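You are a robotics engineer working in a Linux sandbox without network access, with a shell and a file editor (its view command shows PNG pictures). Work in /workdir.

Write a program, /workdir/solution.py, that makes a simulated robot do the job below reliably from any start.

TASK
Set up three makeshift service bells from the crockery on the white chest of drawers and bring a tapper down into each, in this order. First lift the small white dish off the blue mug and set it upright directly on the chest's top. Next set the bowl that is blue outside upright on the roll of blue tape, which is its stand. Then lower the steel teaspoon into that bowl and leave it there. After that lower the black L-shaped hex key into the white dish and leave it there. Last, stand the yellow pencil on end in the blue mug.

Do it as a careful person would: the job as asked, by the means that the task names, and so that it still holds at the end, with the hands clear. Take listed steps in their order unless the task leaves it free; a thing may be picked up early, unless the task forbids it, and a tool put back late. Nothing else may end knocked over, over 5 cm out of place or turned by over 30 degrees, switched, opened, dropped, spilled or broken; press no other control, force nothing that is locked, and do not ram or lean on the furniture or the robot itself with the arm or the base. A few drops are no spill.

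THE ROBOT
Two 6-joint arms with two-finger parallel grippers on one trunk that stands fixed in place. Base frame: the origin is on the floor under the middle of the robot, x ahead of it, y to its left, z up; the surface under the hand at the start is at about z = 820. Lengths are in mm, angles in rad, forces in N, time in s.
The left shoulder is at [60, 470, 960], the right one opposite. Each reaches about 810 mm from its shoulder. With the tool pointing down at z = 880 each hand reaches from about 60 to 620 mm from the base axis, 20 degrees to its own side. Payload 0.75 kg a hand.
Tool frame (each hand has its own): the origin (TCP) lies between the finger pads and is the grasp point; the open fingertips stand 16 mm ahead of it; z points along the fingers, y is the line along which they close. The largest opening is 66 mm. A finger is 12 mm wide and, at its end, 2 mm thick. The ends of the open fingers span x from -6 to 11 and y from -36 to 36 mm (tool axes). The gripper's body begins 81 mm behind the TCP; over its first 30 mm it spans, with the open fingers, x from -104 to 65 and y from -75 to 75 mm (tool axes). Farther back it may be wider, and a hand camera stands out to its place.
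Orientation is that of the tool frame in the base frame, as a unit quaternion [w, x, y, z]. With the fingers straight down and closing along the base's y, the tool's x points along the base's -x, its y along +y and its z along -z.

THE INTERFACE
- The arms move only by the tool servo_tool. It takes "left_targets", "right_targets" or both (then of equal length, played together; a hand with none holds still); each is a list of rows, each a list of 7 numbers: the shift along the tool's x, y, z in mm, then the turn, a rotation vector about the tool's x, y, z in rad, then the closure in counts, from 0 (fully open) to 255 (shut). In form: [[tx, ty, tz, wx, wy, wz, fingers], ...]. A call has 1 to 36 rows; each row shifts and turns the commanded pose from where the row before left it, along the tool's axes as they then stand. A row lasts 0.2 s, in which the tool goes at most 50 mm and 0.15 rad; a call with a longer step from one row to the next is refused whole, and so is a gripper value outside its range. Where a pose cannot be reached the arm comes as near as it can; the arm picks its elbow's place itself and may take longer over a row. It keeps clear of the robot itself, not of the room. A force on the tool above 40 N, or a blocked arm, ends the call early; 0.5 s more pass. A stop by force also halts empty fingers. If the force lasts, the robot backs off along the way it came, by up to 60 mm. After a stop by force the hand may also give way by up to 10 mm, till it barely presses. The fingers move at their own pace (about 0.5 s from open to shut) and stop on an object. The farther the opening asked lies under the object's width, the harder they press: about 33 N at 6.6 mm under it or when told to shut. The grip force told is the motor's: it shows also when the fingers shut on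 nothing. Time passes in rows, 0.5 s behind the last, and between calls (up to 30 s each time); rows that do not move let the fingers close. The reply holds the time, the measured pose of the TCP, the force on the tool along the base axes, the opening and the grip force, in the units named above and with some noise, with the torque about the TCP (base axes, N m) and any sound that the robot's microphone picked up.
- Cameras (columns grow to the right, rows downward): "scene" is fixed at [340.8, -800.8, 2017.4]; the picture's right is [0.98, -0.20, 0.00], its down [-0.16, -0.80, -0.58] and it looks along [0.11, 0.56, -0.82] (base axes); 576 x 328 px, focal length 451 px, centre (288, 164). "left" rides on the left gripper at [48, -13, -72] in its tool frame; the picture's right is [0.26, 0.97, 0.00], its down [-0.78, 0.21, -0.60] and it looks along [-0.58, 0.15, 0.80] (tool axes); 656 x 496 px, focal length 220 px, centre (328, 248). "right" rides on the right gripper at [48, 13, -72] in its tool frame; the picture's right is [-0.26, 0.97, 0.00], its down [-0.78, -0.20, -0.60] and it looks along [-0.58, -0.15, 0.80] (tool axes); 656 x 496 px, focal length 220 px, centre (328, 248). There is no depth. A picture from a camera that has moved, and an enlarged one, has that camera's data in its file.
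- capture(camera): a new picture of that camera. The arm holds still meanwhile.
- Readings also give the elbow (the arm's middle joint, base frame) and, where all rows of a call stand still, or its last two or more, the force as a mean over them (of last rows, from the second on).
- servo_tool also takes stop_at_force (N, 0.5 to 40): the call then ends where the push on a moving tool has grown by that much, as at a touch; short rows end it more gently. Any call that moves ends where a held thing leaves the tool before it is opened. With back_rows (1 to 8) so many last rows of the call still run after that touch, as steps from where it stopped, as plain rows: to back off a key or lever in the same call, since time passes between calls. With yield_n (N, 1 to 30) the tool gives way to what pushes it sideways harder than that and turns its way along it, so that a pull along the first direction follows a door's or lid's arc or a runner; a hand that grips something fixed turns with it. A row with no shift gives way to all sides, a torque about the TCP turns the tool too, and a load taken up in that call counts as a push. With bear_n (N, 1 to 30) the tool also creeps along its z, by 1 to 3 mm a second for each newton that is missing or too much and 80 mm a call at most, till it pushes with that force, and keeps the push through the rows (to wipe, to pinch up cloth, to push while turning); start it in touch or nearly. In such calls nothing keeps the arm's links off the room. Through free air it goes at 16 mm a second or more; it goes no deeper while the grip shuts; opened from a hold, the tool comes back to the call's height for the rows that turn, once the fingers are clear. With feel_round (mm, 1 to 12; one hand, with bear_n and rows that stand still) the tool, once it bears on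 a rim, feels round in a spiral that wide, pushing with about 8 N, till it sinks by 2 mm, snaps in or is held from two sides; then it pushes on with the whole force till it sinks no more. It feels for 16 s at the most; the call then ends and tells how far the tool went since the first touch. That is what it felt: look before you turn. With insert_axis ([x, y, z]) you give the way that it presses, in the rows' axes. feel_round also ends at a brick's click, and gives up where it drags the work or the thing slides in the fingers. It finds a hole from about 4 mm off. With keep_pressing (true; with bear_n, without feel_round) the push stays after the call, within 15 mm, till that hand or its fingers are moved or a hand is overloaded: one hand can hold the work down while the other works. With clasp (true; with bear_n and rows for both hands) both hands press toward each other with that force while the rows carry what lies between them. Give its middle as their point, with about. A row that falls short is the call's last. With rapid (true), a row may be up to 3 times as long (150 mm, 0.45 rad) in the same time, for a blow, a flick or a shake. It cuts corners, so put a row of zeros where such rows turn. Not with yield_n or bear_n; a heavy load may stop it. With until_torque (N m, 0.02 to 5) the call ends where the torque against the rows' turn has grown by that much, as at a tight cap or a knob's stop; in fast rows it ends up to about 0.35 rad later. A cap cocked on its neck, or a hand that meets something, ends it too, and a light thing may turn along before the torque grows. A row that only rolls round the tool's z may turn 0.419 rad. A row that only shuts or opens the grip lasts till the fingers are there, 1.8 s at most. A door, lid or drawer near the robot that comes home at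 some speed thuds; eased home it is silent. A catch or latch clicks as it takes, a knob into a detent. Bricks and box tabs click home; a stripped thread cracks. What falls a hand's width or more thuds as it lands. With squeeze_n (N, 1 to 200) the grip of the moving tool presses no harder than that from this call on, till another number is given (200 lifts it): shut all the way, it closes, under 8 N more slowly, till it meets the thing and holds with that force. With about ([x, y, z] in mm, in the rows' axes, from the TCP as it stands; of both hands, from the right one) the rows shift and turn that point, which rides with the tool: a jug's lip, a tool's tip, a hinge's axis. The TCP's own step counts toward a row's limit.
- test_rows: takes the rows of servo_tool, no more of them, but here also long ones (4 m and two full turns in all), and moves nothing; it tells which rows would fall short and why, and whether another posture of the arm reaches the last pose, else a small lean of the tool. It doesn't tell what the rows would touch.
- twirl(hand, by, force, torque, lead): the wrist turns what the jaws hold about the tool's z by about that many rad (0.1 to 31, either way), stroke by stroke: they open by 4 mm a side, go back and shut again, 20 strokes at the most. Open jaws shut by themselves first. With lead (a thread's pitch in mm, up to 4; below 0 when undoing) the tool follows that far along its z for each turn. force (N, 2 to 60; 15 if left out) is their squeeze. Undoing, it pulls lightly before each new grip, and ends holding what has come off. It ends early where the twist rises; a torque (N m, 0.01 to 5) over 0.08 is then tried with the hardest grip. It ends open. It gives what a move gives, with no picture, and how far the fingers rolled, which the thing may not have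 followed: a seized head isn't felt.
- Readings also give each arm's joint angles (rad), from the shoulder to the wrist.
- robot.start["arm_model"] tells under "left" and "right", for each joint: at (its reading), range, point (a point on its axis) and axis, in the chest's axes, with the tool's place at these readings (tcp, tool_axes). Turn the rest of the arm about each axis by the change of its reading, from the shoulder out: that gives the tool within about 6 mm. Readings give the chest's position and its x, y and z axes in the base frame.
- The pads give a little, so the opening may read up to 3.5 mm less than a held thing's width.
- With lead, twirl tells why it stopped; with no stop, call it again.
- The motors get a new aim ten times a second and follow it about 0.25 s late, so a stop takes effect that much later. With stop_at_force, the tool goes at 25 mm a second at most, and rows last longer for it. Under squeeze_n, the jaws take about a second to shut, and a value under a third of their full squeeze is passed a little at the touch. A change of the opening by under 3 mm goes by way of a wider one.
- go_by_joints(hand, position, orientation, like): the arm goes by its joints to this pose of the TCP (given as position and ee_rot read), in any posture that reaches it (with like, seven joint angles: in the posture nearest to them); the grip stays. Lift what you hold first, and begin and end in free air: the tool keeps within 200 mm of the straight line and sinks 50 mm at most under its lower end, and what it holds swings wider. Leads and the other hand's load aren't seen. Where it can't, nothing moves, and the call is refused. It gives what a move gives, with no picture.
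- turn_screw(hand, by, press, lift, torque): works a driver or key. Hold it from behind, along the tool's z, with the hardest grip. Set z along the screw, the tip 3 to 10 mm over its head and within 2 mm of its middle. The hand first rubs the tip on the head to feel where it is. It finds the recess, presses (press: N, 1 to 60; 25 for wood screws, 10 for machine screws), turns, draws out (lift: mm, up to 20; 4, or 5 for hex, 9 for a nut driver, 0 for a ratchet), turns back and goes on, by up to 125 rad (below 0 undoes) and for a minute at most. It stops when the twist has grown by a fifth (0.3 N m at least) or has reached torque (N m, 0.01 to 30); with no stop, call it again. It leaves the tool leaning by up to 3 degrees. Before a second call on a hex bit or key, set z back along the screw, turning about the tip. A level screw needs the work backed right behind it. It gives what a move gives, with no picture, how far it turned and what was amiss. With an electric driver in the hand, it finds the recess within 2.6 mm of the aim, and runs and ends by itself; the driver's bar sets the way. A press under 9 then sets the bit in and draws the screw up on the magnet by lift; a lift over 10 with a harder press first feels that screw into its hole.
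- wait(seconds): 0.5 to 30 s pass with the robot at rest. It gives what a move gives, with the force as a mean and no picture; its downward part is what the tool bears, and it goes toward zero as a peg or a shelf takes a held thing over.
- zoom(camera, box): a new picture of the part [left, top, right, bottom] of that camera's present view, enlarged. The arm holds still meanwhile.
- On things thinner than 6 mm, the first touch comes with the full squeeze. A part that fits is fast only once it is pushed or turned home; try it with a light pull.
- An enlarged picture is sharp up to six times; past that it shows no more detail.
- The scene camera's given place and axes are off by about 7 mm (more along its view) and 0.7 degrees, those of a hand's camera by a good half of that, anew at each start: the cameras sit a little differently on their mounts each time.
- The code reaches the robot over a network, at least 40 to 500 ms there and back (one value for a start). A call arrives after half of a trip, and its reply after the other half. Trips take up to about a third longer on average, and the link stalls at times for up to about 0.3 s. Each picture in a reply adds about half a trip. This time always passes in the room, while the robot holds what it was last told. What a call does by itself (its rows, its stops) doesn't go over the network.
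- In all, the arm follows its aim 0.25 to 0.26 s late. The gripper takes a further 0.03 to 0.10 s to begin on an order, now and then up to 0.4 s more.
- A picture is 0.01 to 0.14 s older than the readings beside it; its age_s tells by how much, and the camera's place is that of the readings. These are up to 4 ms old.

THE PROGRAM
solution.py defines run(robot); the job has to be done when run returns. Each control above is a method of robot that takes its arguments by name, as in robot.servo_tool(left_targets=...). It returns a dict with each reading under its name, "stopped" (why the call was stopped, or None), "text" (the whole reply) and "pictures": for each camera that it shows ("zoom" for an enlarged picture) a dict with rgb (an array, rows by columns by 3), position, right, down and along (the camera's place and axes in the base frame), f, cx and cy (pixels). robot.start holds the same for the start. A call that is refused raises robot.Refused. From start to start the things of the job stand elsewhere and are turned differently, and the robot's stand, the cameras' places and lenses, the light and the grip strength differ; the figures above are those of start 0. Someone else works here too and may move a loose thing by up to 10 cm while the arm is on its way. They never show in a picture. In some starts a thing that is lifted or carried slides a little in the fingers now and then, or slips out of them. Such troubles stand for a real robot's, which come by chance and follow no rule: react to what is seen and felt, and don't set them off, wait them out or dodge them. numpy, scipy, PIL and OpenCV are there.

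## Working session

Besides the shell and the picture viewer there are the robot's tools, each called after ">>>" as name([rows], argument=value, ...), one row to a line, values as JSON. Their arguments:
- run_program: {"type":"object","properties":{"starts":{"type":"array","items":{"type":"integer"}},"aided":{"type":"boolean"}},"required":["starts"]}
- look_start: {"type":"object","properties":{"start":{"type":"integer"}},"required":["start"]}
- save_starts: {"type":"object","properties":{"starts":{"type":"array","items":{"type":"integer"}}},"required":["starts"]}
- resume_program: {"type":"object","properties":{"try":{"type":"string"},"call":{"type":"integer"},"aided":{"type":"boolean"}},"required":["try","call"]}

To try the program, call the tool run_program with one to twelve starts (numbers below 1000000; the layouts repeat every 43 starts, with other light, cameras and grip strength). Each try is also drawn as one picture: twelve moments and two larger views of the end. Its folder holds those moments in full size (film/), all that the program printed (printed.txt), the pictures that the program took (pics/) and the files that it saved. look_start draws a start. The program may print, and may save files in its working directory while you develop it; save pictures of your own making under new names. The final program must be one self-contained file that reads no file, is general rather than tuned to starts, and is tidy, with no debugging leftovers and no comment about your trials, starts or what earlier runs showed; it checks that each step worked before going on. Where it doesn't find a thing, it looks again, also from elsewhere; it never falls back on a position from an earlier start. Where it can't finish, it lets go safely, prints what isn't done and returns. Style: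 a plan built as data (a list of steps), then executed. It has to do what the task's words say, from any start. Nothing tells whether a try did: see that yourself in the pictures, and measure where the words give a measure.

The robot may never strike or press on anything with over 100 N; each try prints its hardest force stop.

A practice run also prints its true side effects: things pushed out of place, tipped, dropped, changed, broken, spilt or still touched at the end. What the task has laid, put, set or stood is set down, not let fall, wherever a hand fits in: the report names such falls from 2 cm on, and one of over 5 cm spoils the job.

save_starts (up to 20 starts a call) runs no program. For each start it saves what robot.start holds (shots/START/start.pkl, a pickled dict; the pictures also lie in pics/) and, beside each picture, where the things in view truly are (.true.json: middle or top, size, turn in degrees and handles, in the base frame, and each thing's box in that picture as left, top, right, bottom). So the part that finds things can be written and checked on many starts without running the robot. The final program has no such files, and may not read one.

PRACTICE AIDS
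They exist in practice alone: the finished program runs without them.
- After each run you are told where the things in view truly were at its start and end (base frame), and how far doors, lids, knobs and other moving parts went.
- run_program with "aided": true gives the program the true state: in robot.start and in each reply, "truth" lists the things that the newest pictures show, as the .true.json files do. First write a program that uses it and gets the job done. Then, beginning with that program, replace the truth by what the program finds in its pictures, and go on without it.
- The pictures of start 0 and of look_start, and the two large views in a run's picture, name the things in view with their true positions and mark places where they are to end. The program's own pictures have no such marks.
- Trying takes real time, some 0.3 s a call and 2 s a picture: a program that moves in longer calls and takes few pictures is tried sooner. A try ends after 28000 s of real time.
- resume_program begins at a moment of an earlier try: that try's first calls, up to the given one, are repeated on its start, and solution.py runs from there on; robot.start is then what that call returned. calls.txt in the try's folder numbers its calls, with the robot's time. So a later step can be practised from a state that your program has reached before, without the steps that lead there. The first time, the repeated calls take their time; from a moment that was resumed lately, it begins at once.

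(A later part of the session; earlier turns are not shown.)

View /workdir/out/m.png

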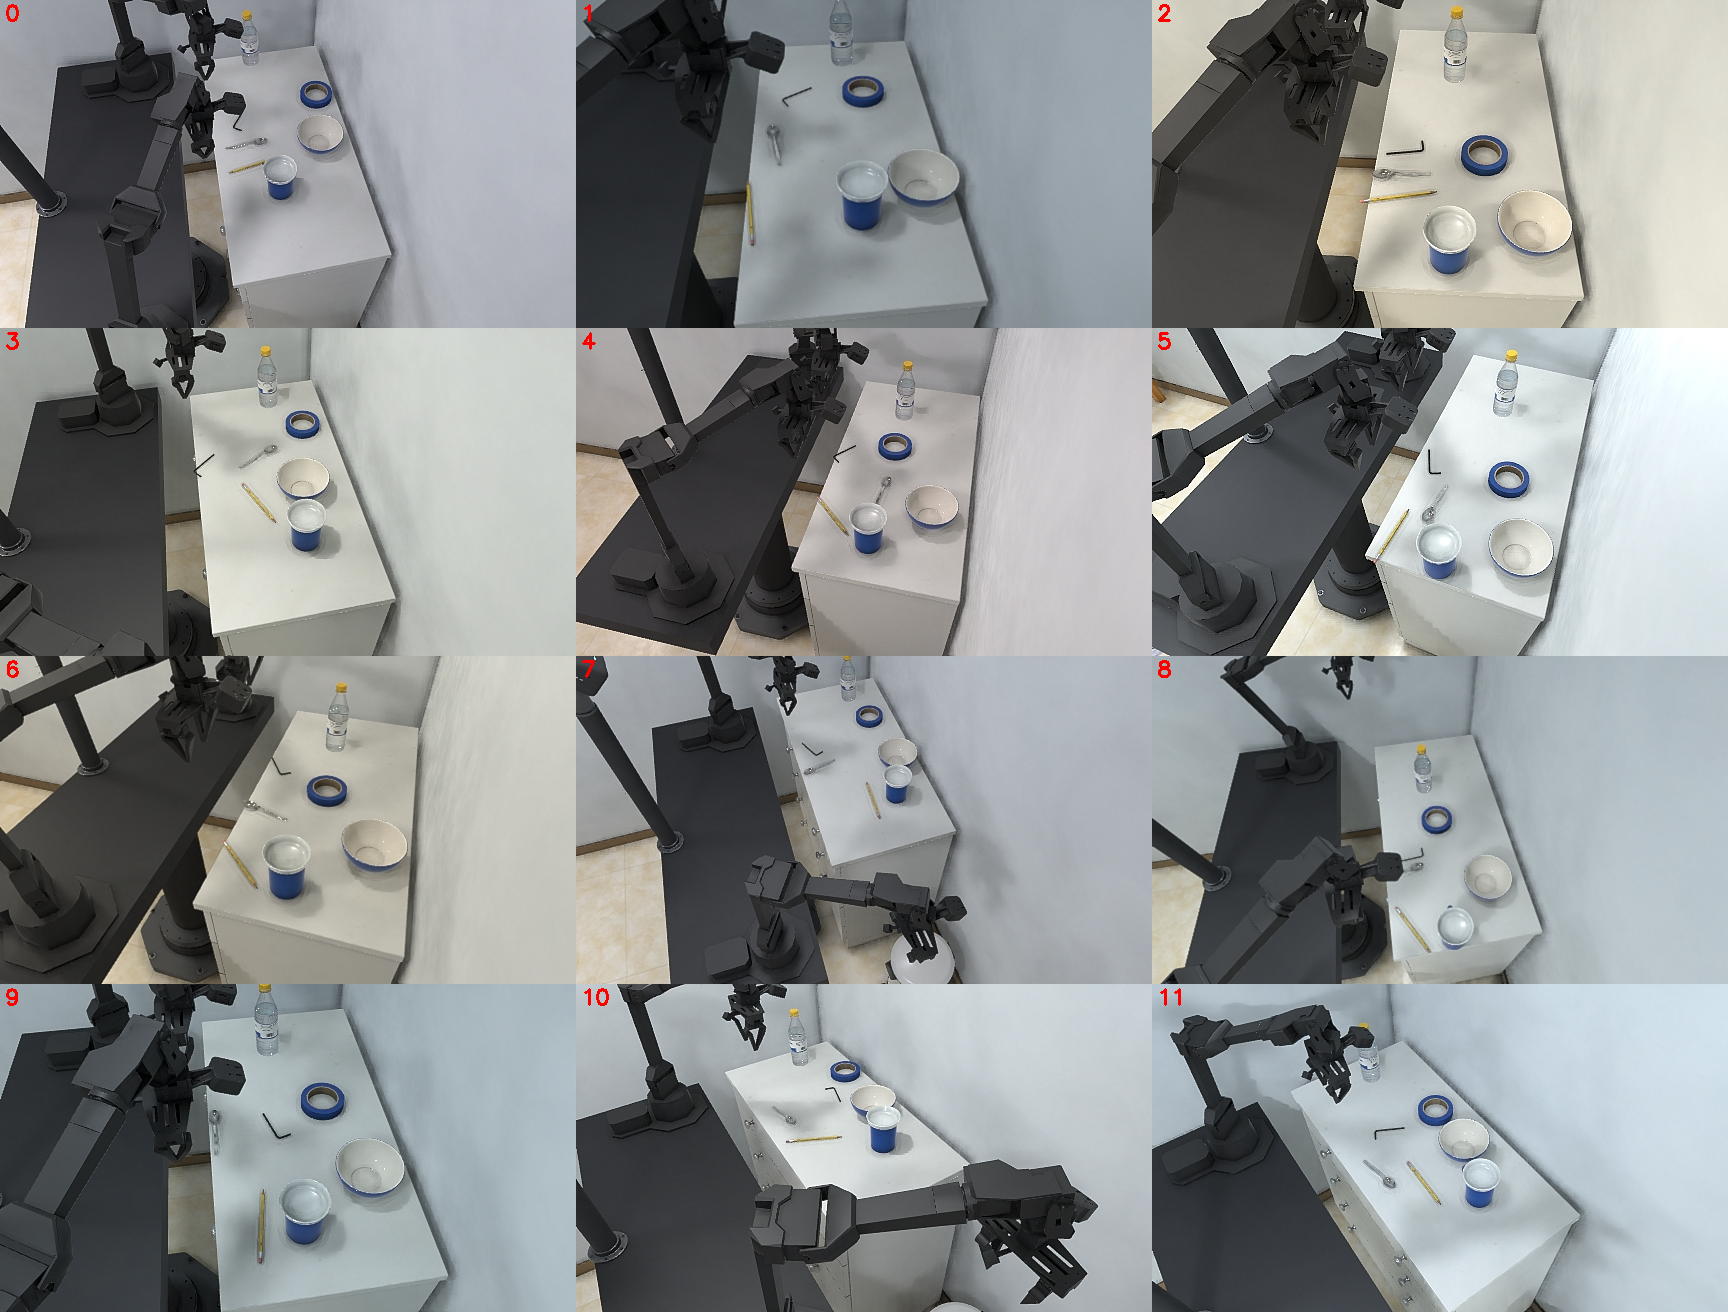

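```bash
cd /workdir; cat > /tmp/a.py <<'E'
import pickle, json, numpy as np, cv2
ims=[]
for i in range(12,32):
    s=pickle.load(open(f'shots/{i}/start.pkl','rb'))
    im=s['pictures']['scene']['rgb'][:,:,::-1].copy()
    im=cv2.resize(im,(480,273),interpolation=cv2.INTER_AREA); cv2.putText(im,str(i),(5,20),0,0.7,(0,0,255),2); ims.append(im)
cv2.imwrite('out/m.png',np.vstack([np.hstack(ims[r*4:r*4+4]) for r in range(5)]))
for i in range(32):
    t={}
    for c in ['scene','left','right']:
        for x in json.load(open(f'shots/{i}/pics/000_{c}.true.json'))['things']: t[x['name']]=x
    def f(n):
        if n not in t: return '      ---       '
        x=t[n]; c=x.get('centre',x.get('top')); return '%4d %4d %4d|'%(c[0],c[1],x['yaw'])
    print('%2d'%i,*[f(n) for n in ['white chest top','small dish','cereal bowl','masking tape','teaspoon','hex key','pencil','water bottle']], [n for n in t if n not in ['white chest top','small dish','cereal bowl','masking tape','teaspoon','hex key','pencil','water bottle','mug','lid']], t['white chest top']['top'][2])
E
python3 /tmp/a.py
```

```text
 0  511  100  -90|  470  -78   90|  627   67  -57|  668  280   43|  393  114    0|  396  225 -124|  408   29 -170|  470  512 -110| [] 820.0
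 1  511  100  -90|  528 -140   90|  661  -92  177|  573  277   88|  343   93  100|  400  283 -150|  297 -105   97|       ---        [] 820.0
 2  511  200  -90|  470 -180   90|  640 -123 -162|  549   95   39|  354   32 -174|  353  119    9|  352  -33   12|  470  410 -110| [] 820.0
 3  511  100  -90|  556 -140   90|  585   27  177|  645  302   32|  479  191   26|  319  190 -138|  452   12  -66|  556  450 -110| [] 820.0
 4  511  100  -90|  470 -228   90|  625 -103  -81|  471  175  -15|  468  -37   82|  319  114 -131|  345 -155  -43|  470  362 -110| [] 820.0
 5  511  200  -90|  470 -211   90|  641 -129 -155|  562   96   48|  398  -44  -96|  340   93  -68|  328 -176   85|  470  379 -110| [] 820.0
 6  511  100  -90|  470 -252   90|  641 -123  -15|  492   92  -80|  345  -31  169|  328  186  -57|  344 -219  -42|  470  338 -110| [] 820.0
 7  511  200  -90|  590  -40   90|  650  110   90|  631  390 -126|  361  185 -163|  360  297  -67|  504  -32   87|       ---        [] 820.0
 8  561  100  -90|  520 -317   90|  655 -173  173|  541  102  -29|  397  -83   12|  425  -21    4|  401 -272  -61|  520  273 -110| [] 820.0
 9  511  150  -90|  470 -154   90|  631  -59  147|  582  196   96|  301  140   89|  454  144  -73|  384 -132   81|  470  436 -110| [] 820.0
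10  511  200  -90|  564  -40   90|  624  110   90|  670  377 -178|  366  266  -82|  563  280   75|  396  100  -25|       ---        [] 820.0
11  511  150  -90|  544  -90   90|  604   60   90|  627  236   19|  355  137  -81|  461  249  152|  444   38  -91|       ---        [] 820.0
12  511  200  -90|  470 -207   90|  645  -74  172|  524  223 -108|  312  117 -105|  389  219   76|  352 -177 -113|  470  383 -110| [] 820.0
13  561  100  -90|  520 -295   90|  580 -145   90|  622   45  116|  360 -111   98|  454   99    6|  413 -165  -93|  520  295 -110| [] 820.0
14  561  100  -90|  520 -280   90|  624  -82  176|  582  138   68|  402  -79 -144|  442   41  114|  436 -234  109|  520  310 -110| [] 820.0
15  561  250  -90|  520 -164   90|  580  -14   90|  672  150 -106|  354    8  -97|  435  105   48|  440  -69  -97|  520  426 -110| [] 820.0
16  511  150  -90|  470 -181   90|  631  -65  -40|  558  137   72|  340    8 -150|  399  156  -95|  333 -125   41|  470  409 -110| [] 820.0
17  511  100  -90|  470 -320   90|  530 -170   90|  535  131  -10|  362 -125  -21|  359  108  138|  319 -273   66|  470  270 -110| [] 820.0
18  561  100  -90|  520 -191   90|  682 -122  -13|  538  174   11|  384    5 -139|  401  123  142|  400 -151   86|  520  399 -110| [] 820.0
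19  511  100  -90|  470 -274   90|  661 -151  157|  412  113  112|  360 -161 -177|  382    1  -11|  353 -265  134|  470  316 -110| [] 820.0
20  511  150  -90|  470 -179   90|  627  -54  -55|  494  219 -165|  326    9 -126|  378  191 -106|  341 -161  107|  470  411 -110| [] 820.0
21  511  200  -90|  470 -103   90|  530   47   90|  649  213  178|  363  220  -26|  344  348  -22|  362   26  157|  470  487 -110| [] 820.0
22  511  100  -90|  470 -199   90|  648 -105  153|  564  169  -12|  508    6   90|  395  165   39|  389 -214 -107|  470  391 -110| [] 820.0
23  511  300  -90|  470   -4   90|  640  122    4|  473  343  161|  431  138    9|  325  375  -89|  400  -14  -97|  470  586 -110| [] 820.0
24  511  200  -90|  564  -40   90|  630  128   92|  645  351   46|  332  132 -132|  441  254    3|  397  -43 -155|       ---        [] 820.0
25  511  100  -90|  470 -223   90|  576  -57 -176|  545  117   41|  363   14    6|  401  135  158|  344 -167  102|  470  367 -110| [] 820.0
26  511  100  -90|  470 -261   90|  622 -109   64|  595  147   63|  365   57  179|  404  143  132|  334 -160   62|  470  329 -110| [] 820.0
27  511  300  -90|  470  -81   90|  530   69   90|  669  272 -152|  348  178   92|  439  225  -71|  392    5  -99|       ---        [] 820.0
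28  511  200  -90|  553  -40   90|  613  110   90|  562  297  105|  336  220 -166|  433  388  107|  430   85 -111|       ---        [] 820.0
29  511  200  -90|  470 -110   90|  614   60   -5|  636  238  176|  439   41   49|  365  259 -152|  317  -54 -107|       ---        [] 820.0
30  511  100  -90|  470  -81   90|  530   69   90|  611  327 -146|  416  204  158|  379  383  107|  320 -117  -61|  470  509 -110| [] 820.0
31  511  200  -90|  470 -192   90|  542    4  -85|  568  223  100|  339   31    3|  366  229  180|  360 -170  -52|  470  398 -110| [] 820.0
```

View /workdir/out/m.png

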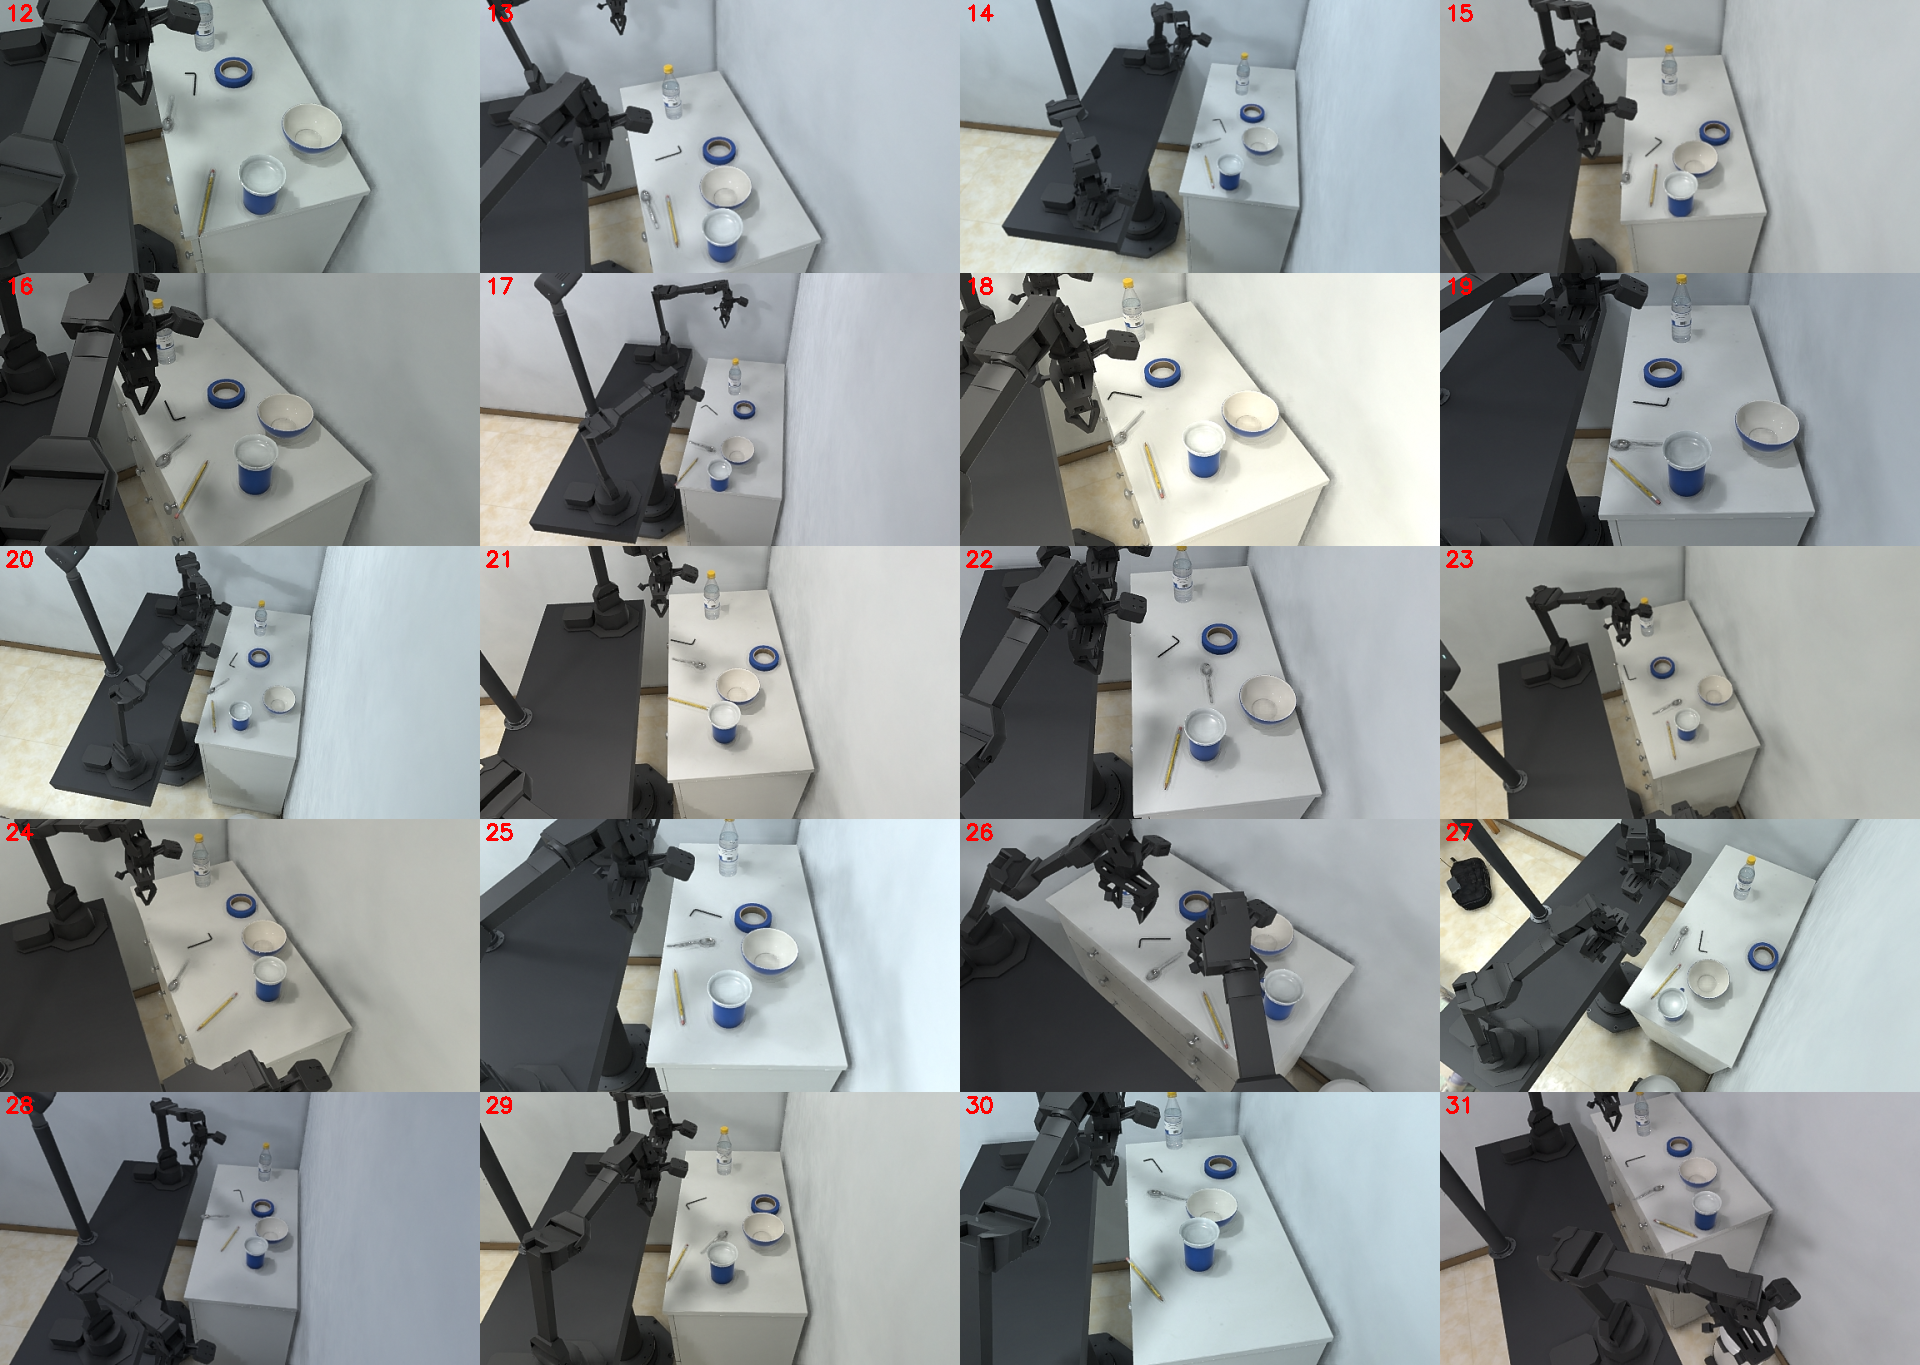

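```bash
cd /workdir; cat > solution.py <<'E'
import numpy as np, pickle, os, time, sys
from scipy.spatial.transform import Rotation as Rot
def show(tag,r):
    print(tag, r['clock'], r['right_position'], r['right_ee_rot'], r['right_ft_force'], r['right_finger_gap'], r['stopped'], list(r.get('pictures',{})))
def run(robot):
    print(os.getcwd(), os.listdir('.'), os.path.exists('/workdir/dev'), sys.version)
    print([a for a in dir(robot) if not a.startswith('__')])
    r=robot.servo_tool(right_targets=[[0,0,0,0,0,0,0]]*2); print(r['text']); print(r.keys()); show('zero',r)
    for i in range(3):
        r=robot.servo_tool(right_targets=[[0,0,0,0,0,0,0]]*2); show('zero',r)
    r=robot.servo_tool(right_targets=[[-25,0,0,0,0,0,0]]*4); show('x+100',r)
    r=robot.wait(seconds=1); show('wait',r); print(r['text'])
    for i in range(3):
        r=robot.servo_tool(right_targets=[[0,0,0,0,0,0,0]]*2); show('zero',r)
    for i in range(5):
        r=robot.servo_tool(right_targets=[[0,0,-2,0,0,0,0]]); show('up2',r)
    for i in range(5):
        r=robot.servo_tool(right_targets=[[0,0,2,0,0,0,0]]); show('down2',r)
    for i in range(4):
        r=robot.servo_tool(right_targets=[[0,2,0,0,0,0,0]]); show('y2',r)
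    r=robot.test_rows(right_targets=[[-400,0,0,0,0,0,0]]); print(r)
    r=robot.zoom(camera='scene',box=[220,70,360,210]); print(r['text']); p=r['pictures']['zoom']; print({k:(v if k!='rgb' else v.shape) for k,v in p.items()})
    r=robot.zoom(camera='right',box=[200,100,456,356]); print(r['text']); p=r['pictures']['zoom']; print({k:(v if k!='rgb' else v.shape) for k,v in p.items()})
    r=robot.zoom(camera='right',box=[0,0,656,496]); p=r['pictures']['zoom']; print({k:(v if k!='rgb' else v.shape) for k,v in p.items()})
    r=robot.zoom(camera='scene',box=[0,0,576,328]); p=r['pictures']['zoom']; print({k:(v if k!='rgb' else v.shape) for k,v in p.items()})
    r=robot.zoom(camera='scene',box=[220,70,360,120]); p=r['pictures']['zoom']; print({k:(v if k!='rgb' else v.shape) for k,v in p.items()})
    r=robot.capture(camera='right'); print(r['text']); print(r.keys()); print(r['truth'])
    r=robot.go_by_joints(hand='right',position=[400,-250,1100],orientation=[0,0,1,0]); show('gbj',r); print(r['text'])
    r=robot.servo_tool(right_targets=[[0,0,0,0,0,0,255]]*1); show('shut',r)
    r=robot.servo_tool(right_targets=[[0,0,0,0,0,0,128]]*1); show('half',r)
    r=robot.servo_tool(right_targets=[[0,0,0,0,0,0,200]]*1); show('200',r)
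    r=robot.servo_tool(right_targets=[[0,0,0,0,0,0,60]]*1); show('60',r)
E
```

```text
(no output)
```

>>> run_program(starts=[0], aided=true)

```text
start 0: the program ran to its end; ended at 33 s after 35 calls; force stops 0; side effects: none; picture: runs/003_start0/film.png
truly, at the start (base frame, mm): small dish middle [470.0, -78.0, 926.0], turned 90.0 degrees; white chest top top [511.0, 100.0, 820.0], turned -90.0 degrees; cereal bowl middle [627.0, 67.0, 854.0], turned -57.0 degrees; masking tape middle [668.0, 280.0, 832.0], turned 43.0 degrees; teaspoon middle [393.0, 114.0, 827.0], turned 0.0 degrees; hex key middle [396.0, 225.0, 822.0], turned -124.0 degrees; pencil middle [408.0, 29.0, 824.0], turned -170.0 degrees; mug middle [470.0, -60.0, 867.0], turned 90.0 degrees; lid middle [470.0, 512.0, 1030.0], turned -110.0 degrees; water bottle middle [470.0, 512.0, 926.0], turned -110.0 degrees
truly, at the end (base frame, mm): small dish middle [470.0, -78.0, 926.0], turned 90.0 degrees; white chest top top [511.0, 100.0, 820.0], turned -90.0 degrees; cereal bowl middle [627.0, 67.0, 854.0], turned -57.0 degrees; masking tape middle [668.0, 280.0, 832.0], turned 43.0 degrees; teaspoon middle [393.0, 114.0, 827.0], turned 0.0 degrees; hex key middle [396.0, 225.0, 822.0], turned -124.0 degrees; pencil middle [408.0, 29.0, 824.0], turned -170.0 degrees; mug middle [470.0, -60.0, 867.0], turned 90.0 degrees; lid middle [470.0, 512.0, 1030.0], turned -110.0 degrees; water bottle middle [470.0, 512.0, 926.0], turned -110.0 degrees
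oot_top_z': [914.0, 937.0]}, {'name': 'white chest top', 'top': [511.0, 100.0, 820.0], 'size': [888.0, 438.0], 'yaw': -90.0}, {'name': 'cereal bowl', 'centre': [627.0, 67.0, 854.0], 'size': [150.0, 148.0, 68.0], 'yaw': -57.0, 'tilt': 0, 'foot_top_z': [820.0, 888.0]}, {'name': 'masking tape', 'centre': [668.0, 280.0, 832.0], 'size': [112.0, 112.0, 25.0], 'yaw': 43.0, 'tilt': 0, 'foot_top_z': [820.0, 845.0]}, {'name': 'teaspoon', 'centre': [393.0, 114.0, 827.0], 'size': [140.0, 29.0, 14.0], 'yaw': 0.0, 'tilt': 0, 'foot_top_z': [820.0, 834.0], 'handles': [[374.0, 114.0, 827.0]]}, {'name': 'hex key', 'centre': [396.0, 225.0, 822.0], 'size': [95.0, 36.0, 5.0], 'yaw': -124.0, 'tilt': 0, 'foot_top_z': [820.0, 825.0], 'handles': [[389.0, 241.0, 822.0]]}, {'name': 'pencil', 'centre': [408.0, 29.0, 824.0], 'size': [172.0, 8.0, 8.0], 'yaw': -170.0, 'tilt': 0, 'foot_top_z': [820.0, 828.0]}, {'name': 'mug', 'centre': [470.0, -60.0, 867.0], 'size': [116.0, 78.0, 95.0], 'yaw': 90.0, 'tilt': 0, 'foot_top_z': [820.0, 915.0], 'handles': [[470.0, -6.0, 875.0]]}, {'name': 'lid', 'centre': [470.0, 512.0, 1030.0], 'size': [32.0, 32.0, 13.0], 'yaw': -110.0, 'tilt': 0, 'foot_top_z': [1023.0, 1036.0]}, {'name': 'water bottle', 'centre': [470.0, 512.0, 926.0], 'size': [64.0, 64.0, 213.0], 'yaw': -110.0, 'tilt': 0, 'foot_top_z': [820.0, 1033.0]}]
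gbj 28.2 [403.4, -245.7, 1084.9] [-0.017, 0.0, 1.0, -0.011] [18.7, 12.9, 10.0] 66.2 None []
clock: 28.2
left_position: [311.1, 169.8, 1125.1]
left_ee_rot: [-0.001, 0.0, 1.0, 0.005]
left_ft_force: [0.5, 0.6, -0.1]
left_ft_torque: [-0.01, -0.02, -0.02]
left_finger_gap: 65.7
left_grip_force: 0.0
left_joint angles: [0.876, 0.148, 0.0, 1.162, -0.005, 1.841, 0.874]
left_elbow: [124.1, 392.0, 1250.1]
right_position: [403.4, -245.7, 1084.9]
right_ee_rot: [-0.017, 0.0, 1.0, -0.011]
right_ft_force: [18.7, 12.9, 10.0]
right_ft_torque: [-0.12, 0.25, -0.04]
right_finger_gap: 66.2
right_grip_force: 0.1
right_joint angles: [0.578, 0.213, 0.0, 1.211, 0.002, 1.758, 0.576]
right_elbow: [161.4, -403.8, 1239.8]
chest position: [-0.0, 0.0, 960.1]
chest axes: [[1.0, 0.0, 0.0], [0.0, 1.0, 0.0], [0.0, 0.0, 1.0]]
shut 29.5 [403.6, -247.2, 1084.5] [-0.017, 0.0, 1.0, -0.011] [8.1, 6.8, 0.4] 0.0 None []
half 30.6 [403.8, -247.5, 1084.0] [-0.016, 0.0, 1.0, -0.011] [15.6, 10.4, 7.1] 33.2 None []
200 31.8 [403.6, -247.7, 1084.1] [-0.017, 0.0, 1.0, -0.011] [8.7, 5.1, 0.6] 14.0 None []
60 32.9 [403.5, -247.8, 1084.5] [-0.017, 0.0, 1.0, -0.011] [9.6, 6.9, 0.1] 50.3 None []
```

```bash
cd /workdir; ls -R runs/003_start0 | head -70; cut -c1-420 runs/003_start0/printed.txt | grep -v '^left_\|^chest' | head -120; cat runs/003_start0/calls.txt | cut -c1-150 | head
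```

```text
runs/003_start0:
calls.txt
film
film.png
pics
printed.txt
solution.py

runs/003_start0/film:
00_0s.png
01_6s.png
02_6s.png
03_12s.png
04_12s.png
05_18s.png
06_18s.png
07_23s.png
08_23s.png
09_30s.png
10_30s.png
11_33s.png

runs/003_start0/pics:
000_left.json
000_left.png
000_right.json
000_right.png
000_scene.json
000_scene.png
029_zoom.json
029_zoom.png
030_zoom.json
030_zoom.png
031_zoom.json
031_zoom.png
032_zoom.json
032_zoom.png
033_zoom.json
033_zoom.png
034_right.json
034_right.png
/workdir/runs/003_start0 ['.link', 'solution.py', 'printed.txt', 'pics'] True 3.13.15 (main, Aug  5 2026, 12:25:43) [GCC 15.3.0]
['Refused', '_answer', '_n', 'start']
clock: 1.1
right_position: [274.8, -92.7, 1124.7]
right_ee_rot: [-0.003, -0.001, 1.0, -0.006]
right_ft_force: [-4.4, -7.8, -7.3]
right_mean force: [-3.44, -7.5, -6.63]
right_ft_torque: [0.32, -0.04, 0.05]
right_finger_gap: 66.2
right_grip_force: 0.1
right_joint angles: [1.052, 0.333, 0.0, 0.897, 0.0, 1.927, 1.051]
right_elbow: [135.5, -337.6, 1225.9]
right joints allow a turn about the tool's z of: [1.92, -4.014]
dict_keys(['stopped', 'text', 'clock', 'left_position', 'left_ee_rot', 'left_ft_force', 'left_mean force', 'left_ft_torque', 'left_finger_gap', 'left_grip_force', 'left_joint angles', 'left_elbow', 'right_position', 'right_ee_rot', 'right_ft_force', 'right_mean force', 'right_ft_torque', 'right_finger_gap', 'right_grip_force', 'right_joint angles', 'right_elbow', "right joints allow a turn about the tool's z of", 'ch
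zero 1.1 [274.8, -92.7, 1124.7] [-0.003, -0.001, 1.0, -0.006] [-4.4, -7.8, -7.3] 66.2 None []
zero 2.2 [274.8, -92.7, 1124.8] [-0.003, -0.001, 1.0, -0.006] [-3.6, -7.3, -6.0] 66.2 None []
zero 3.3 [274.8, -92.7, 1124.9] [-0.003, -0.001, 1.0, -0.006] [-4.0, -5.9, -4.7] 66.2 None []
zero 4.4 [274.8, -92.6, 1125.0] [-0.003, -0.001, 1.0, -0.006] [-2.5, -5.3, -3.4] 66.2 None []
x+100 6.0 [358.7, -93.3, 1128.6] [0.0, -0.001, 1.0, 0.001] [-5.6, -5.7, -1.5] 66.2 None []
wait 7.7 [360.4, -93.7, 1127.0] [-0.002, 0.0, 1.0, 0.0] [-6.9, -7.3, -5.8] 66.2 None []
clock: 7.7
right_position: [360.4, -93.7, 1127.0]
right_ee_rot: [-0.002, 0.0, 1.0, 0.0]
right_ft_force: [-6.9, -7.3, -5.8]
right_mean force: [-6.82, -7.74, -4.24]
right_ft_torque: [0.4, -0.44, -0.14]
right_finger_gap: 66.2
right_grip_force: 0.1
right_joint angles: [0.897, 0.696, 0.0, 0.253, 0.003, 2.196, 0.899]
right_elbow: [210.4, -283.5, 1152.5]
zero 8.8 [360.5, -93.7, 1127.1] [-0.002, 0.0, 1.0, 0.0] [-5.9, -6.1, -3.4] 66.2 None []
zero 9.9 [360.5, -93.7, 1127.2] [-0.002, 0.0, 1.0, 0.001] [-5.2, -6.0, -3.6] 66.2 None []
zero 11.0 [360.6, -93.6, 1127.2] [-0.001, 0.0, 1.0, 0.001] [-5.1, -5.1, -2.7] 66.2 None []
up2 11.9 [360.7, -93.6, 1127.2] [-0.001, 0.0, 1.0, 0.001] [-3.1, -5.1, -2.8] 66.2 None []
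up2 12.8 [360.7, -93.6, 1127.3] [-0.001, 0.0, 1.0, 0.001] [-1.8, -3.0, -5.1] 66.2 None []
up2 13.7 [360.7, -93.6, 1127.3] [-0.001, 0.0, 1.0, 0.001] [-3.0, -3.0, -3.4] 66.2 None []
up2 14.6 [360.7, -93.6, 1127.4] [-0.001, 0.0, 1.0, 0.001] [-1.2, -0.7, -3.3] 66.2 None []
up2 15.6 [360.6, -93.6, 1126.2] [-0.003, 0.0, 1.0, -0.001] [4.6, 5.7, 2.5] 66.2 None []
down2 16.6 [362.0, -92.0, 1115.1] [-0.01, 0.0, 1.0, -0.011] [13.7, 16.2, 7.8] 66.2 None []
down2 17.7 [358.9, -96.0, 1128.6] [-0.003, 0.0, 1.0, -0.002] [-10.0, -11.4, -6.5] 66.2 None []
down2 18.7 [361.3, -93.2, 1118.3] [-0.009, 0.001, 1.0, -0.009] [10.5, 13.3, 6.7] 66.2 None []
down2 19.6 [362.4, -92.0, 1109.5] [-0.012, 0.001, 1.0, -0.013] [18.3, 23.4, 13.9] 66.2 None []
down2 20.6 [362.5, -91.8, 1108.3] [-0.013, 0.001, 1.0, -0.013] [19.4, 24.1, 14.3] 66.2 None []
y2 21.5 [362.4, -91.9, 1108.4] [-0.013, 0.001, 1.0, -0.013] [5.4, 6.8, -0.4] 66.2 None []
y2 22.4 [360.3, -92.3, 1118.4] [-0.006, 0.0, 1.0, -0.004] [-10.7, -14.6, -13.1] 66.2 None []
y2 23.3 [359.8, -91.8, 1123.7] [-0.003, 0.0, 1.0, -0.001] [-10.0, -13.8, -9.1] 66.2 None []
y2 24.2 [359.5, -89.4, 1124.0] [-0.001, -0.001, 1.0, 0.002] [-6.6, -9.0, -4.1] 66.2 None []
{'stopped': None, 'text': 'right hand would fall short: row 1 (row 1: joint 5 at its end (1 is at the shoulder); short by 399.0 mm and 0.0 rad; no clear posture reaches the last pose from here)', 'right hand would fall short': 'row 1 (row 1: joint 5 at its end (1 is at the shoulder); short by 399.0 mm and 0.0 rad; no clear posture reaches the last pose from here)', 'truth': [{'name': 'small dish', 'centre': [470.0, -
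2.34 times; it has an f, cx and cy of its own
{'position': array([ 340.8, -800.8, 2017.4]), 'right': array([ 0.9806, -0.1961,  0.    ]), 'down': array([-0.1603, -0.8016, -0.5759]), 'along': array([ 0.113 ,  0.5647, -0.8175]), 'f': 1055.7, 'cx': 283.3, 'cy': 220.2, 'age_s': 0.045, 'rgb': (328, 576, 3)}
1.94 times; it has an f, cx and cy of its own
{'position': array([ 311.6,  -76.8, 1196.9]), 'right': array([0.2541, 0.9672, 0.0027]), 'down': array([ 0.7768, -0.2059,  0.5951]), 'along': array([ 0.5762, -0.1491, -0.8037]), 'f': 425.4, 'cx': 328.0, 'cy': 286.8, 'age_s': 0.019, 'rgb': (496, 656, 3)}
{'position': array([ 311.6,  -76.8, 1196.9]), 'right': array([0.2541, 0.9672, 0.0029]), 'down': array([ 0.7767, -0.2059,  0.5951]), 'along': array([ 0.5762, -0.149 , -0.8036]), 'f': 219.5, 'cx': 328.0, 'cy': 248.0, 'age_s': 0.03, 'rgb': (496, 656, 3)}
{'position': array([ 340.8, -800.8, 2017.4]), 'right': array([ 0.9806, -0.1961,  0.    ]), 'down': array([-0.1603, -0.8016, -0.5759]), 'along': array([ 0.113 ,  0.5647, -0.8175]), 'f': 450.6, 'cx': 288.0, 'cy': 164.0, 'age_s': 0.021, 'rgb': (328, 576, 3)}
{'position': array([ 340.8, -800.8, 2017.4]), 'right': array([ 0.9806, -0.1961,  0.    ]), 'down': array([-0.1603, -0.8016, -0.5759]), 'along': array([ 0.113 ,  0.5647, -0.8175]), 'f': 1853.8, 'cx': 279.8, 'cy': 447.9, 'age_s': 0.045, 'rgb': (328, 576, 3)}
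taken
dict_keys(['stopped', 'text', 'taken', 'truth', 'pictures'])
[{'name': 'small dish', 'centre': [470.0, -78.0, 926.0], 'size': [100.0, 98.0, 23.0], 'yaw': 90.0, 'tilt': 0, 'foot_top_z': [914.0, 937.0]}, {'name': 'white chest top', 'top': [511.0, 100.0, 820.0], 'size': [888.0, 438.0], 'yaw': -90.0}, {'name': 'cereal bowl', 'centre': [627.0, 67.0, 854.0], 'size': [150.0, 148.0, 68.0], 'yaw': -57.0, 'tilt': 0, 'foot_top_z': [820.0, 888.0]}, {'name': 'masking tape', 'centre': [668.
gbj 28.2 [403.4, -245.7, 1084.9] [-0.017, 0.0, 1.0, -0.011] [18.7, 12.9, 10.0] 66.2 None []
clock: 28.2
right_position: [403.4, -245.7, 1084.9]
right_ee_rot: [-0.017, 0.0, 1.0, -0.011]
right_ft_force: [18.7, 12.9, 10.0]
right_ft_torque: [-0.12, 0.25, -0.04]
right_finger_gap: 66.2
right_grip_force: 0.1
right_joint angles: [0.578, 0.213, 0.0, 1.211, 0.002, 1.758, 0.576]
right_elbow: [161.4, -403.8, 1239.8]
shut 29.5 [403.6, -247.2, 1084.5] [-0.017, 0.0, 1.0, -0.011] [8.1, 6.8, 0.4] 0.0 None []
half 30.6 [403.8, -247.5, 1084.0] [-0.016, 0.0, 1.0, -0.011] [15.6, 10.4, 7.1] 33.2 None []
200 31.8 [403.6, -247.7, 1084.1] [-0.017, 0.0, 1.0, -0.011] [8.7, 5.1, 0.6] 14.0 None []
60 32.9 [403.5, -247.8, 1084.5] [-0.017, 0.0, 1.0, -0.011] [9.6, 6.9, 0.1] 50.3 None []
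1 1.1 s servo_tool
2 2.2 s servo_tool
3 3.3 s servo_tool
4 4.4 s servo_tool
5 6.0 s servo_tool
6 7.7 s wait
7 8.8 s servo_tool
8 9.9 s servo_tool
9 11.0 s servo_tool
10 11.9 s servo_tool
```

```bash
cd /workdir; python3 -c "
import cv2,numpy as np
a=cv2.imread('runs/003_start0/pics/030_zoom.png');b=cv2.imread('runs/003_start0/pics/034_right.png')
cv2.imwrite('out/m.png',np.hstack([a,b]))"
```

```text
(no output)
```

View /workdir/out/m.png

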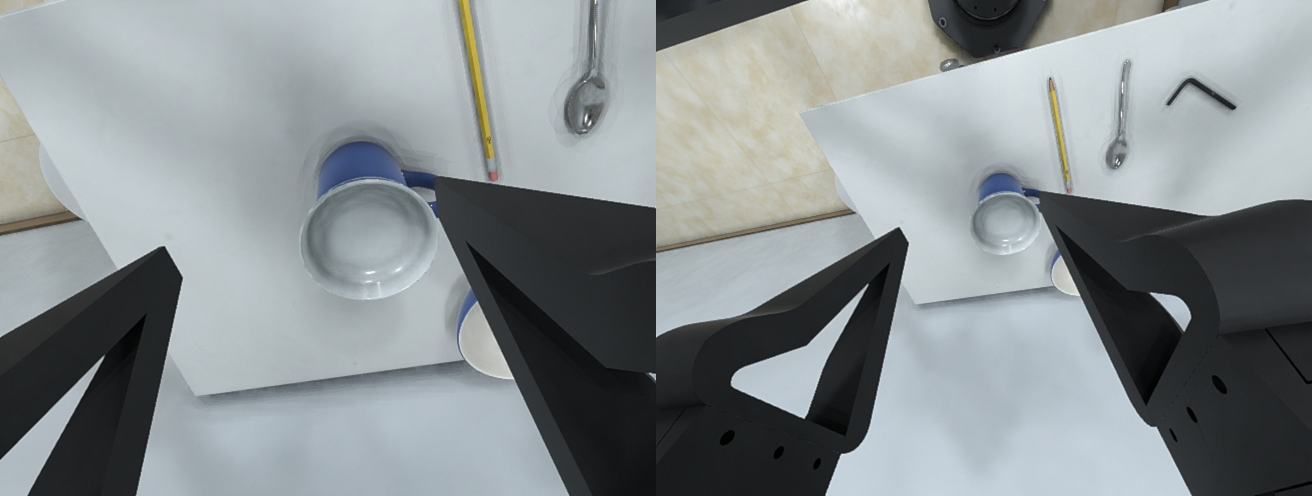

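View /workdir/runs/003_start0/film.png

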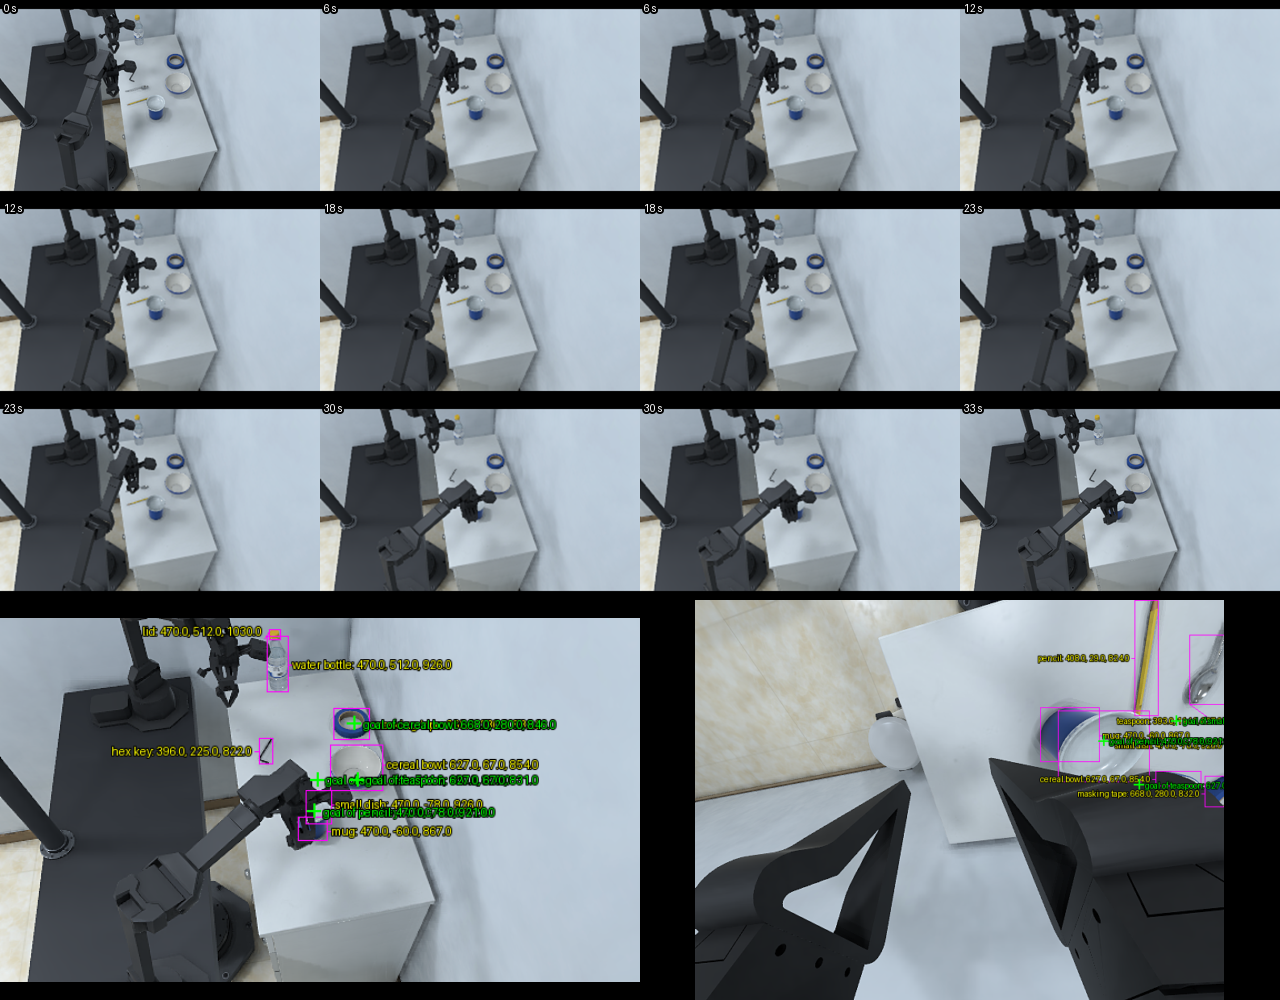

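```bash
cd /workdir; cat > dev/kin.py <<'E'
import numpy as np
from scipy.spatial.transform import Rotation as Rot
def unit(v):
    v=np.asarray(v,float); return v/np.linalg.norm(v,axis=-1,keepdims=True)
def rot(v): return Rot.from_rotvec(v).as_matrix()
def rotvec(R): return Rot.from_matrix(R).as_rotvec()
def q2R(q): return Rot.from_quat([q[1],q[2],q[3],q[0]]).as_matrix()
def R2q(R):
    x,y,z,w=Rot.from_matrix(R).as_quat(); return [float(w),float(x),float(y),float(z)]
DOWN=np.diag([-1.,1,-1])
SH={'left':np.array([60,470,960.]),'right':np.array([60,-470,960.])}
L1,L2,L3,BEND=305.9,300.,200.,0.197
def tool(az,tilt,roll=0.):
    "az heading, tilt outward from vertical, roll about tool z"
    return rot([0,0,az])@rot([0,-tilt,0])@DOWN@rot([0,0,roll])
def ik(side,p,R):
    w=p-L3*R[:,2]-SH[side]; az=np.arctan2(w[1],w[0]); r=np.hypot(w[0],w[1]); d=np.linalg.norm(w)
    c=(d*d-L1*L1-L2*L2)/(2*L1*L2)
    if abs(c)>1: return None
    bend=np.arccos(c); a=np.arctan2(r,w[2])-np.arctan2(L2*np.sin(bend),L1+L2*np.cos(bend))
    F=tool(az,np.pi-(a+bend)); M=F.T@R
    q6=np.arccos(np.clip(M[2,2],-1,1)); q5=np.arctan2(M[1,2],M[0,2]); q7=np.arctan2(M[2,1],-M[2,0])
    s=1 if side=='right' else -1
    return np.array([s*az,a-BEND,0,bend+BEND,s*q5,q6,s*q7]),d
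def fk(side,q):
    s=1 if side=='right' else -1
    az=s*q[0]; a=q[1]+BEND; b=a+q[3]-BEND; e=np.array([np.cos(az),np.sin(az),0]); z=np.array([0,0,1.])
    w=SH[side]+L1*(np.sin(a)*e+np.cos(a)*z)+L2*(np.sin(b)*e+np.cos(b)*z)
    R=tool(az,np.pi-b)@rot([0,0,s*q[4]])@rot([0,q[5],0])@rot([0,0,s*q[6]])
    return w+L3*R[:,2],R
E
cat > /tmp/a.py <<'E'
import sys; sys.path.insert(0,'dev'); from kin import *; import pickle
np.set_printoptions(precision=3,suppress=True,linewidth=150)
for i in [0,3,7,8,13]:
    s=pickle.load(open(f'shots/{i}/start.pkl','rb'))
    for h in ['left','right']:
        p=np.array(s[h+'_position']);R=q2R(s[h+'_ee_rot']); q=np.array(s[h+'_joint angles'])
        pf,Rf=fk(h,q); pic=s['pictures'][h]
        C=np.column_stack([pic['right'],pic['down'],pic['along']])
        print(h,q,ik(h,p,R)[0]-q,pf-p,rotvec(R.T@Rf)); print('     cam',R.T@(pic['position']-p),(R.T@C).T.ravel())
E
python3 /tmp/a.py
```

```text
left [ 0.874  0.148  0.     1.162 -0.002  1.841  0.874] [ 0.    -0.     0.     0.001  0.001  0.     0.   ] [0.4   0.16  0.139] [-0.    -0.001 -0.001]
     cam [ 48.634 -12.121 -72.309] [ 0.256  0.967  0.    -0.775  0.206 -0.598 -0.578  0.153  0.801]
right [1.052 0.333 0.    0.897 0.002 1.925 1.051] [ 0.001 -0.003  0.     0.003 -0.002 -0.002  0.   ] [ 0.318  0.193 -0.278] [0.001 0.002 0.   ]
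     cam [ 47.81   12.968 -72.647] [-0.256  0.967  0.002 -0.776 -0.205 -0.597 -0.576 -0.154  0.803]
left [0.867 0.094 0.    1.234 0.    1.824 0.867] [ 0.    -0.003  0.     0.002  0.001 -0.001  0.003] [ 0.489 -0.134 -0.425] [-0.002  0.001  0.002]
     cam [ 49.261 -13.268 -72.287] [ 0.254  0.967 -0.001 -0.775  0.203 -0.599 -0.579  0.153  0.801]
right [-0.695 -0.265  0.     1.656  0.     1.78  -0.695] [ 0.    -0.003  0.     0.001  0.001 -0.001  0.001] [ 0.121 -0.542 -0.372] [-0.001  0.003  0.   ]
     cam [ 47.962  13.216 -72.529] [-0.257  0.966  0.    -0.776 -0.206 -0.596 -0.576 -0.153  0.803]
left [ 0.857 -0.023  0.     1.377  0.002  1.798  0.853] [ 0.    -0.001  0.     0.001 -0.001 -0.001  0.   ] [-0.07  -0.168 -0.277] [-0.001  0.002  0.   ]
     cam [ 47.181 -12.855 -72.096] [ 0.258  0.966  0.    -0.776  0.208 -0.595 -0.575  0.154  0.804]
right [-0.571  0.065  0.     1.326 -0.002  1.789 -0.571] [ 0.002 -0.002  0.     0.002 -0.001 -0.     0.001] [ 0.23  -0.729 -0.143] [-0.001 -0.001  0.   ]
     cam [ 48.406  12.127 -72.79 ] [-0.256  0.967 -0.001 -0.775 -0.206 -0.597 -0.577 -0.153  0.802]
left [ 0.002 -0.335  0.     1.585 -0.002  1.899  0.002] [ 0.001 -0.003  0.     0.002 -0.    -0.     0.002] [ 0.634  0.196 -0.206] [0.    0.001 0.001]
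     cam [ 47.462 -13.261 -72.343] [ 0.256  0.967  0.001 -0.776  0.206 -0.596 -0.576  0.152  0.803]
right [ 0.641 -0.141  0.     1.386 -0.002  1.906  0.637] [-0.    -0.     0.    -0.001  0.001  0.001  0.001] [ 0.142 -0.027 -0.451] [ 0.001  0.    -0.001]
     cam [ 48.611  12.56  -72.686] [-0.255  0.967 -0.001 -0.775 -0.205 -0.598 -0.578 -0.152  0.802]
left [ 0.002 -0.049  0.     1.421 -0.002  1.78   0.002] [ 0.    -0.     0.     0.    -0.    -0.001 -0.   ] [0.018 0.117 0.014] [ 0.  0. -0.]
     cam [ 48.227 -13.455 -72.448] [ 0.258  0.966  0.001 -0.775  0.207 -0.597 -0.577  0.153  0.802]
right [ 0.857 -0.009  0.     1.358  0.     1.799  0.855] [ 0.001  0.001  0.    -0.001 -0.002  0.003  0.002] [-0.008  0.256 -0.091] [-0.003  0.    -0.002]
     cam [ 48.59   12.52  -72.409] [-0.254  0.967 -0.002 -0.776 -0.205 -0.596 -0.577 -0.15   0.803]
```

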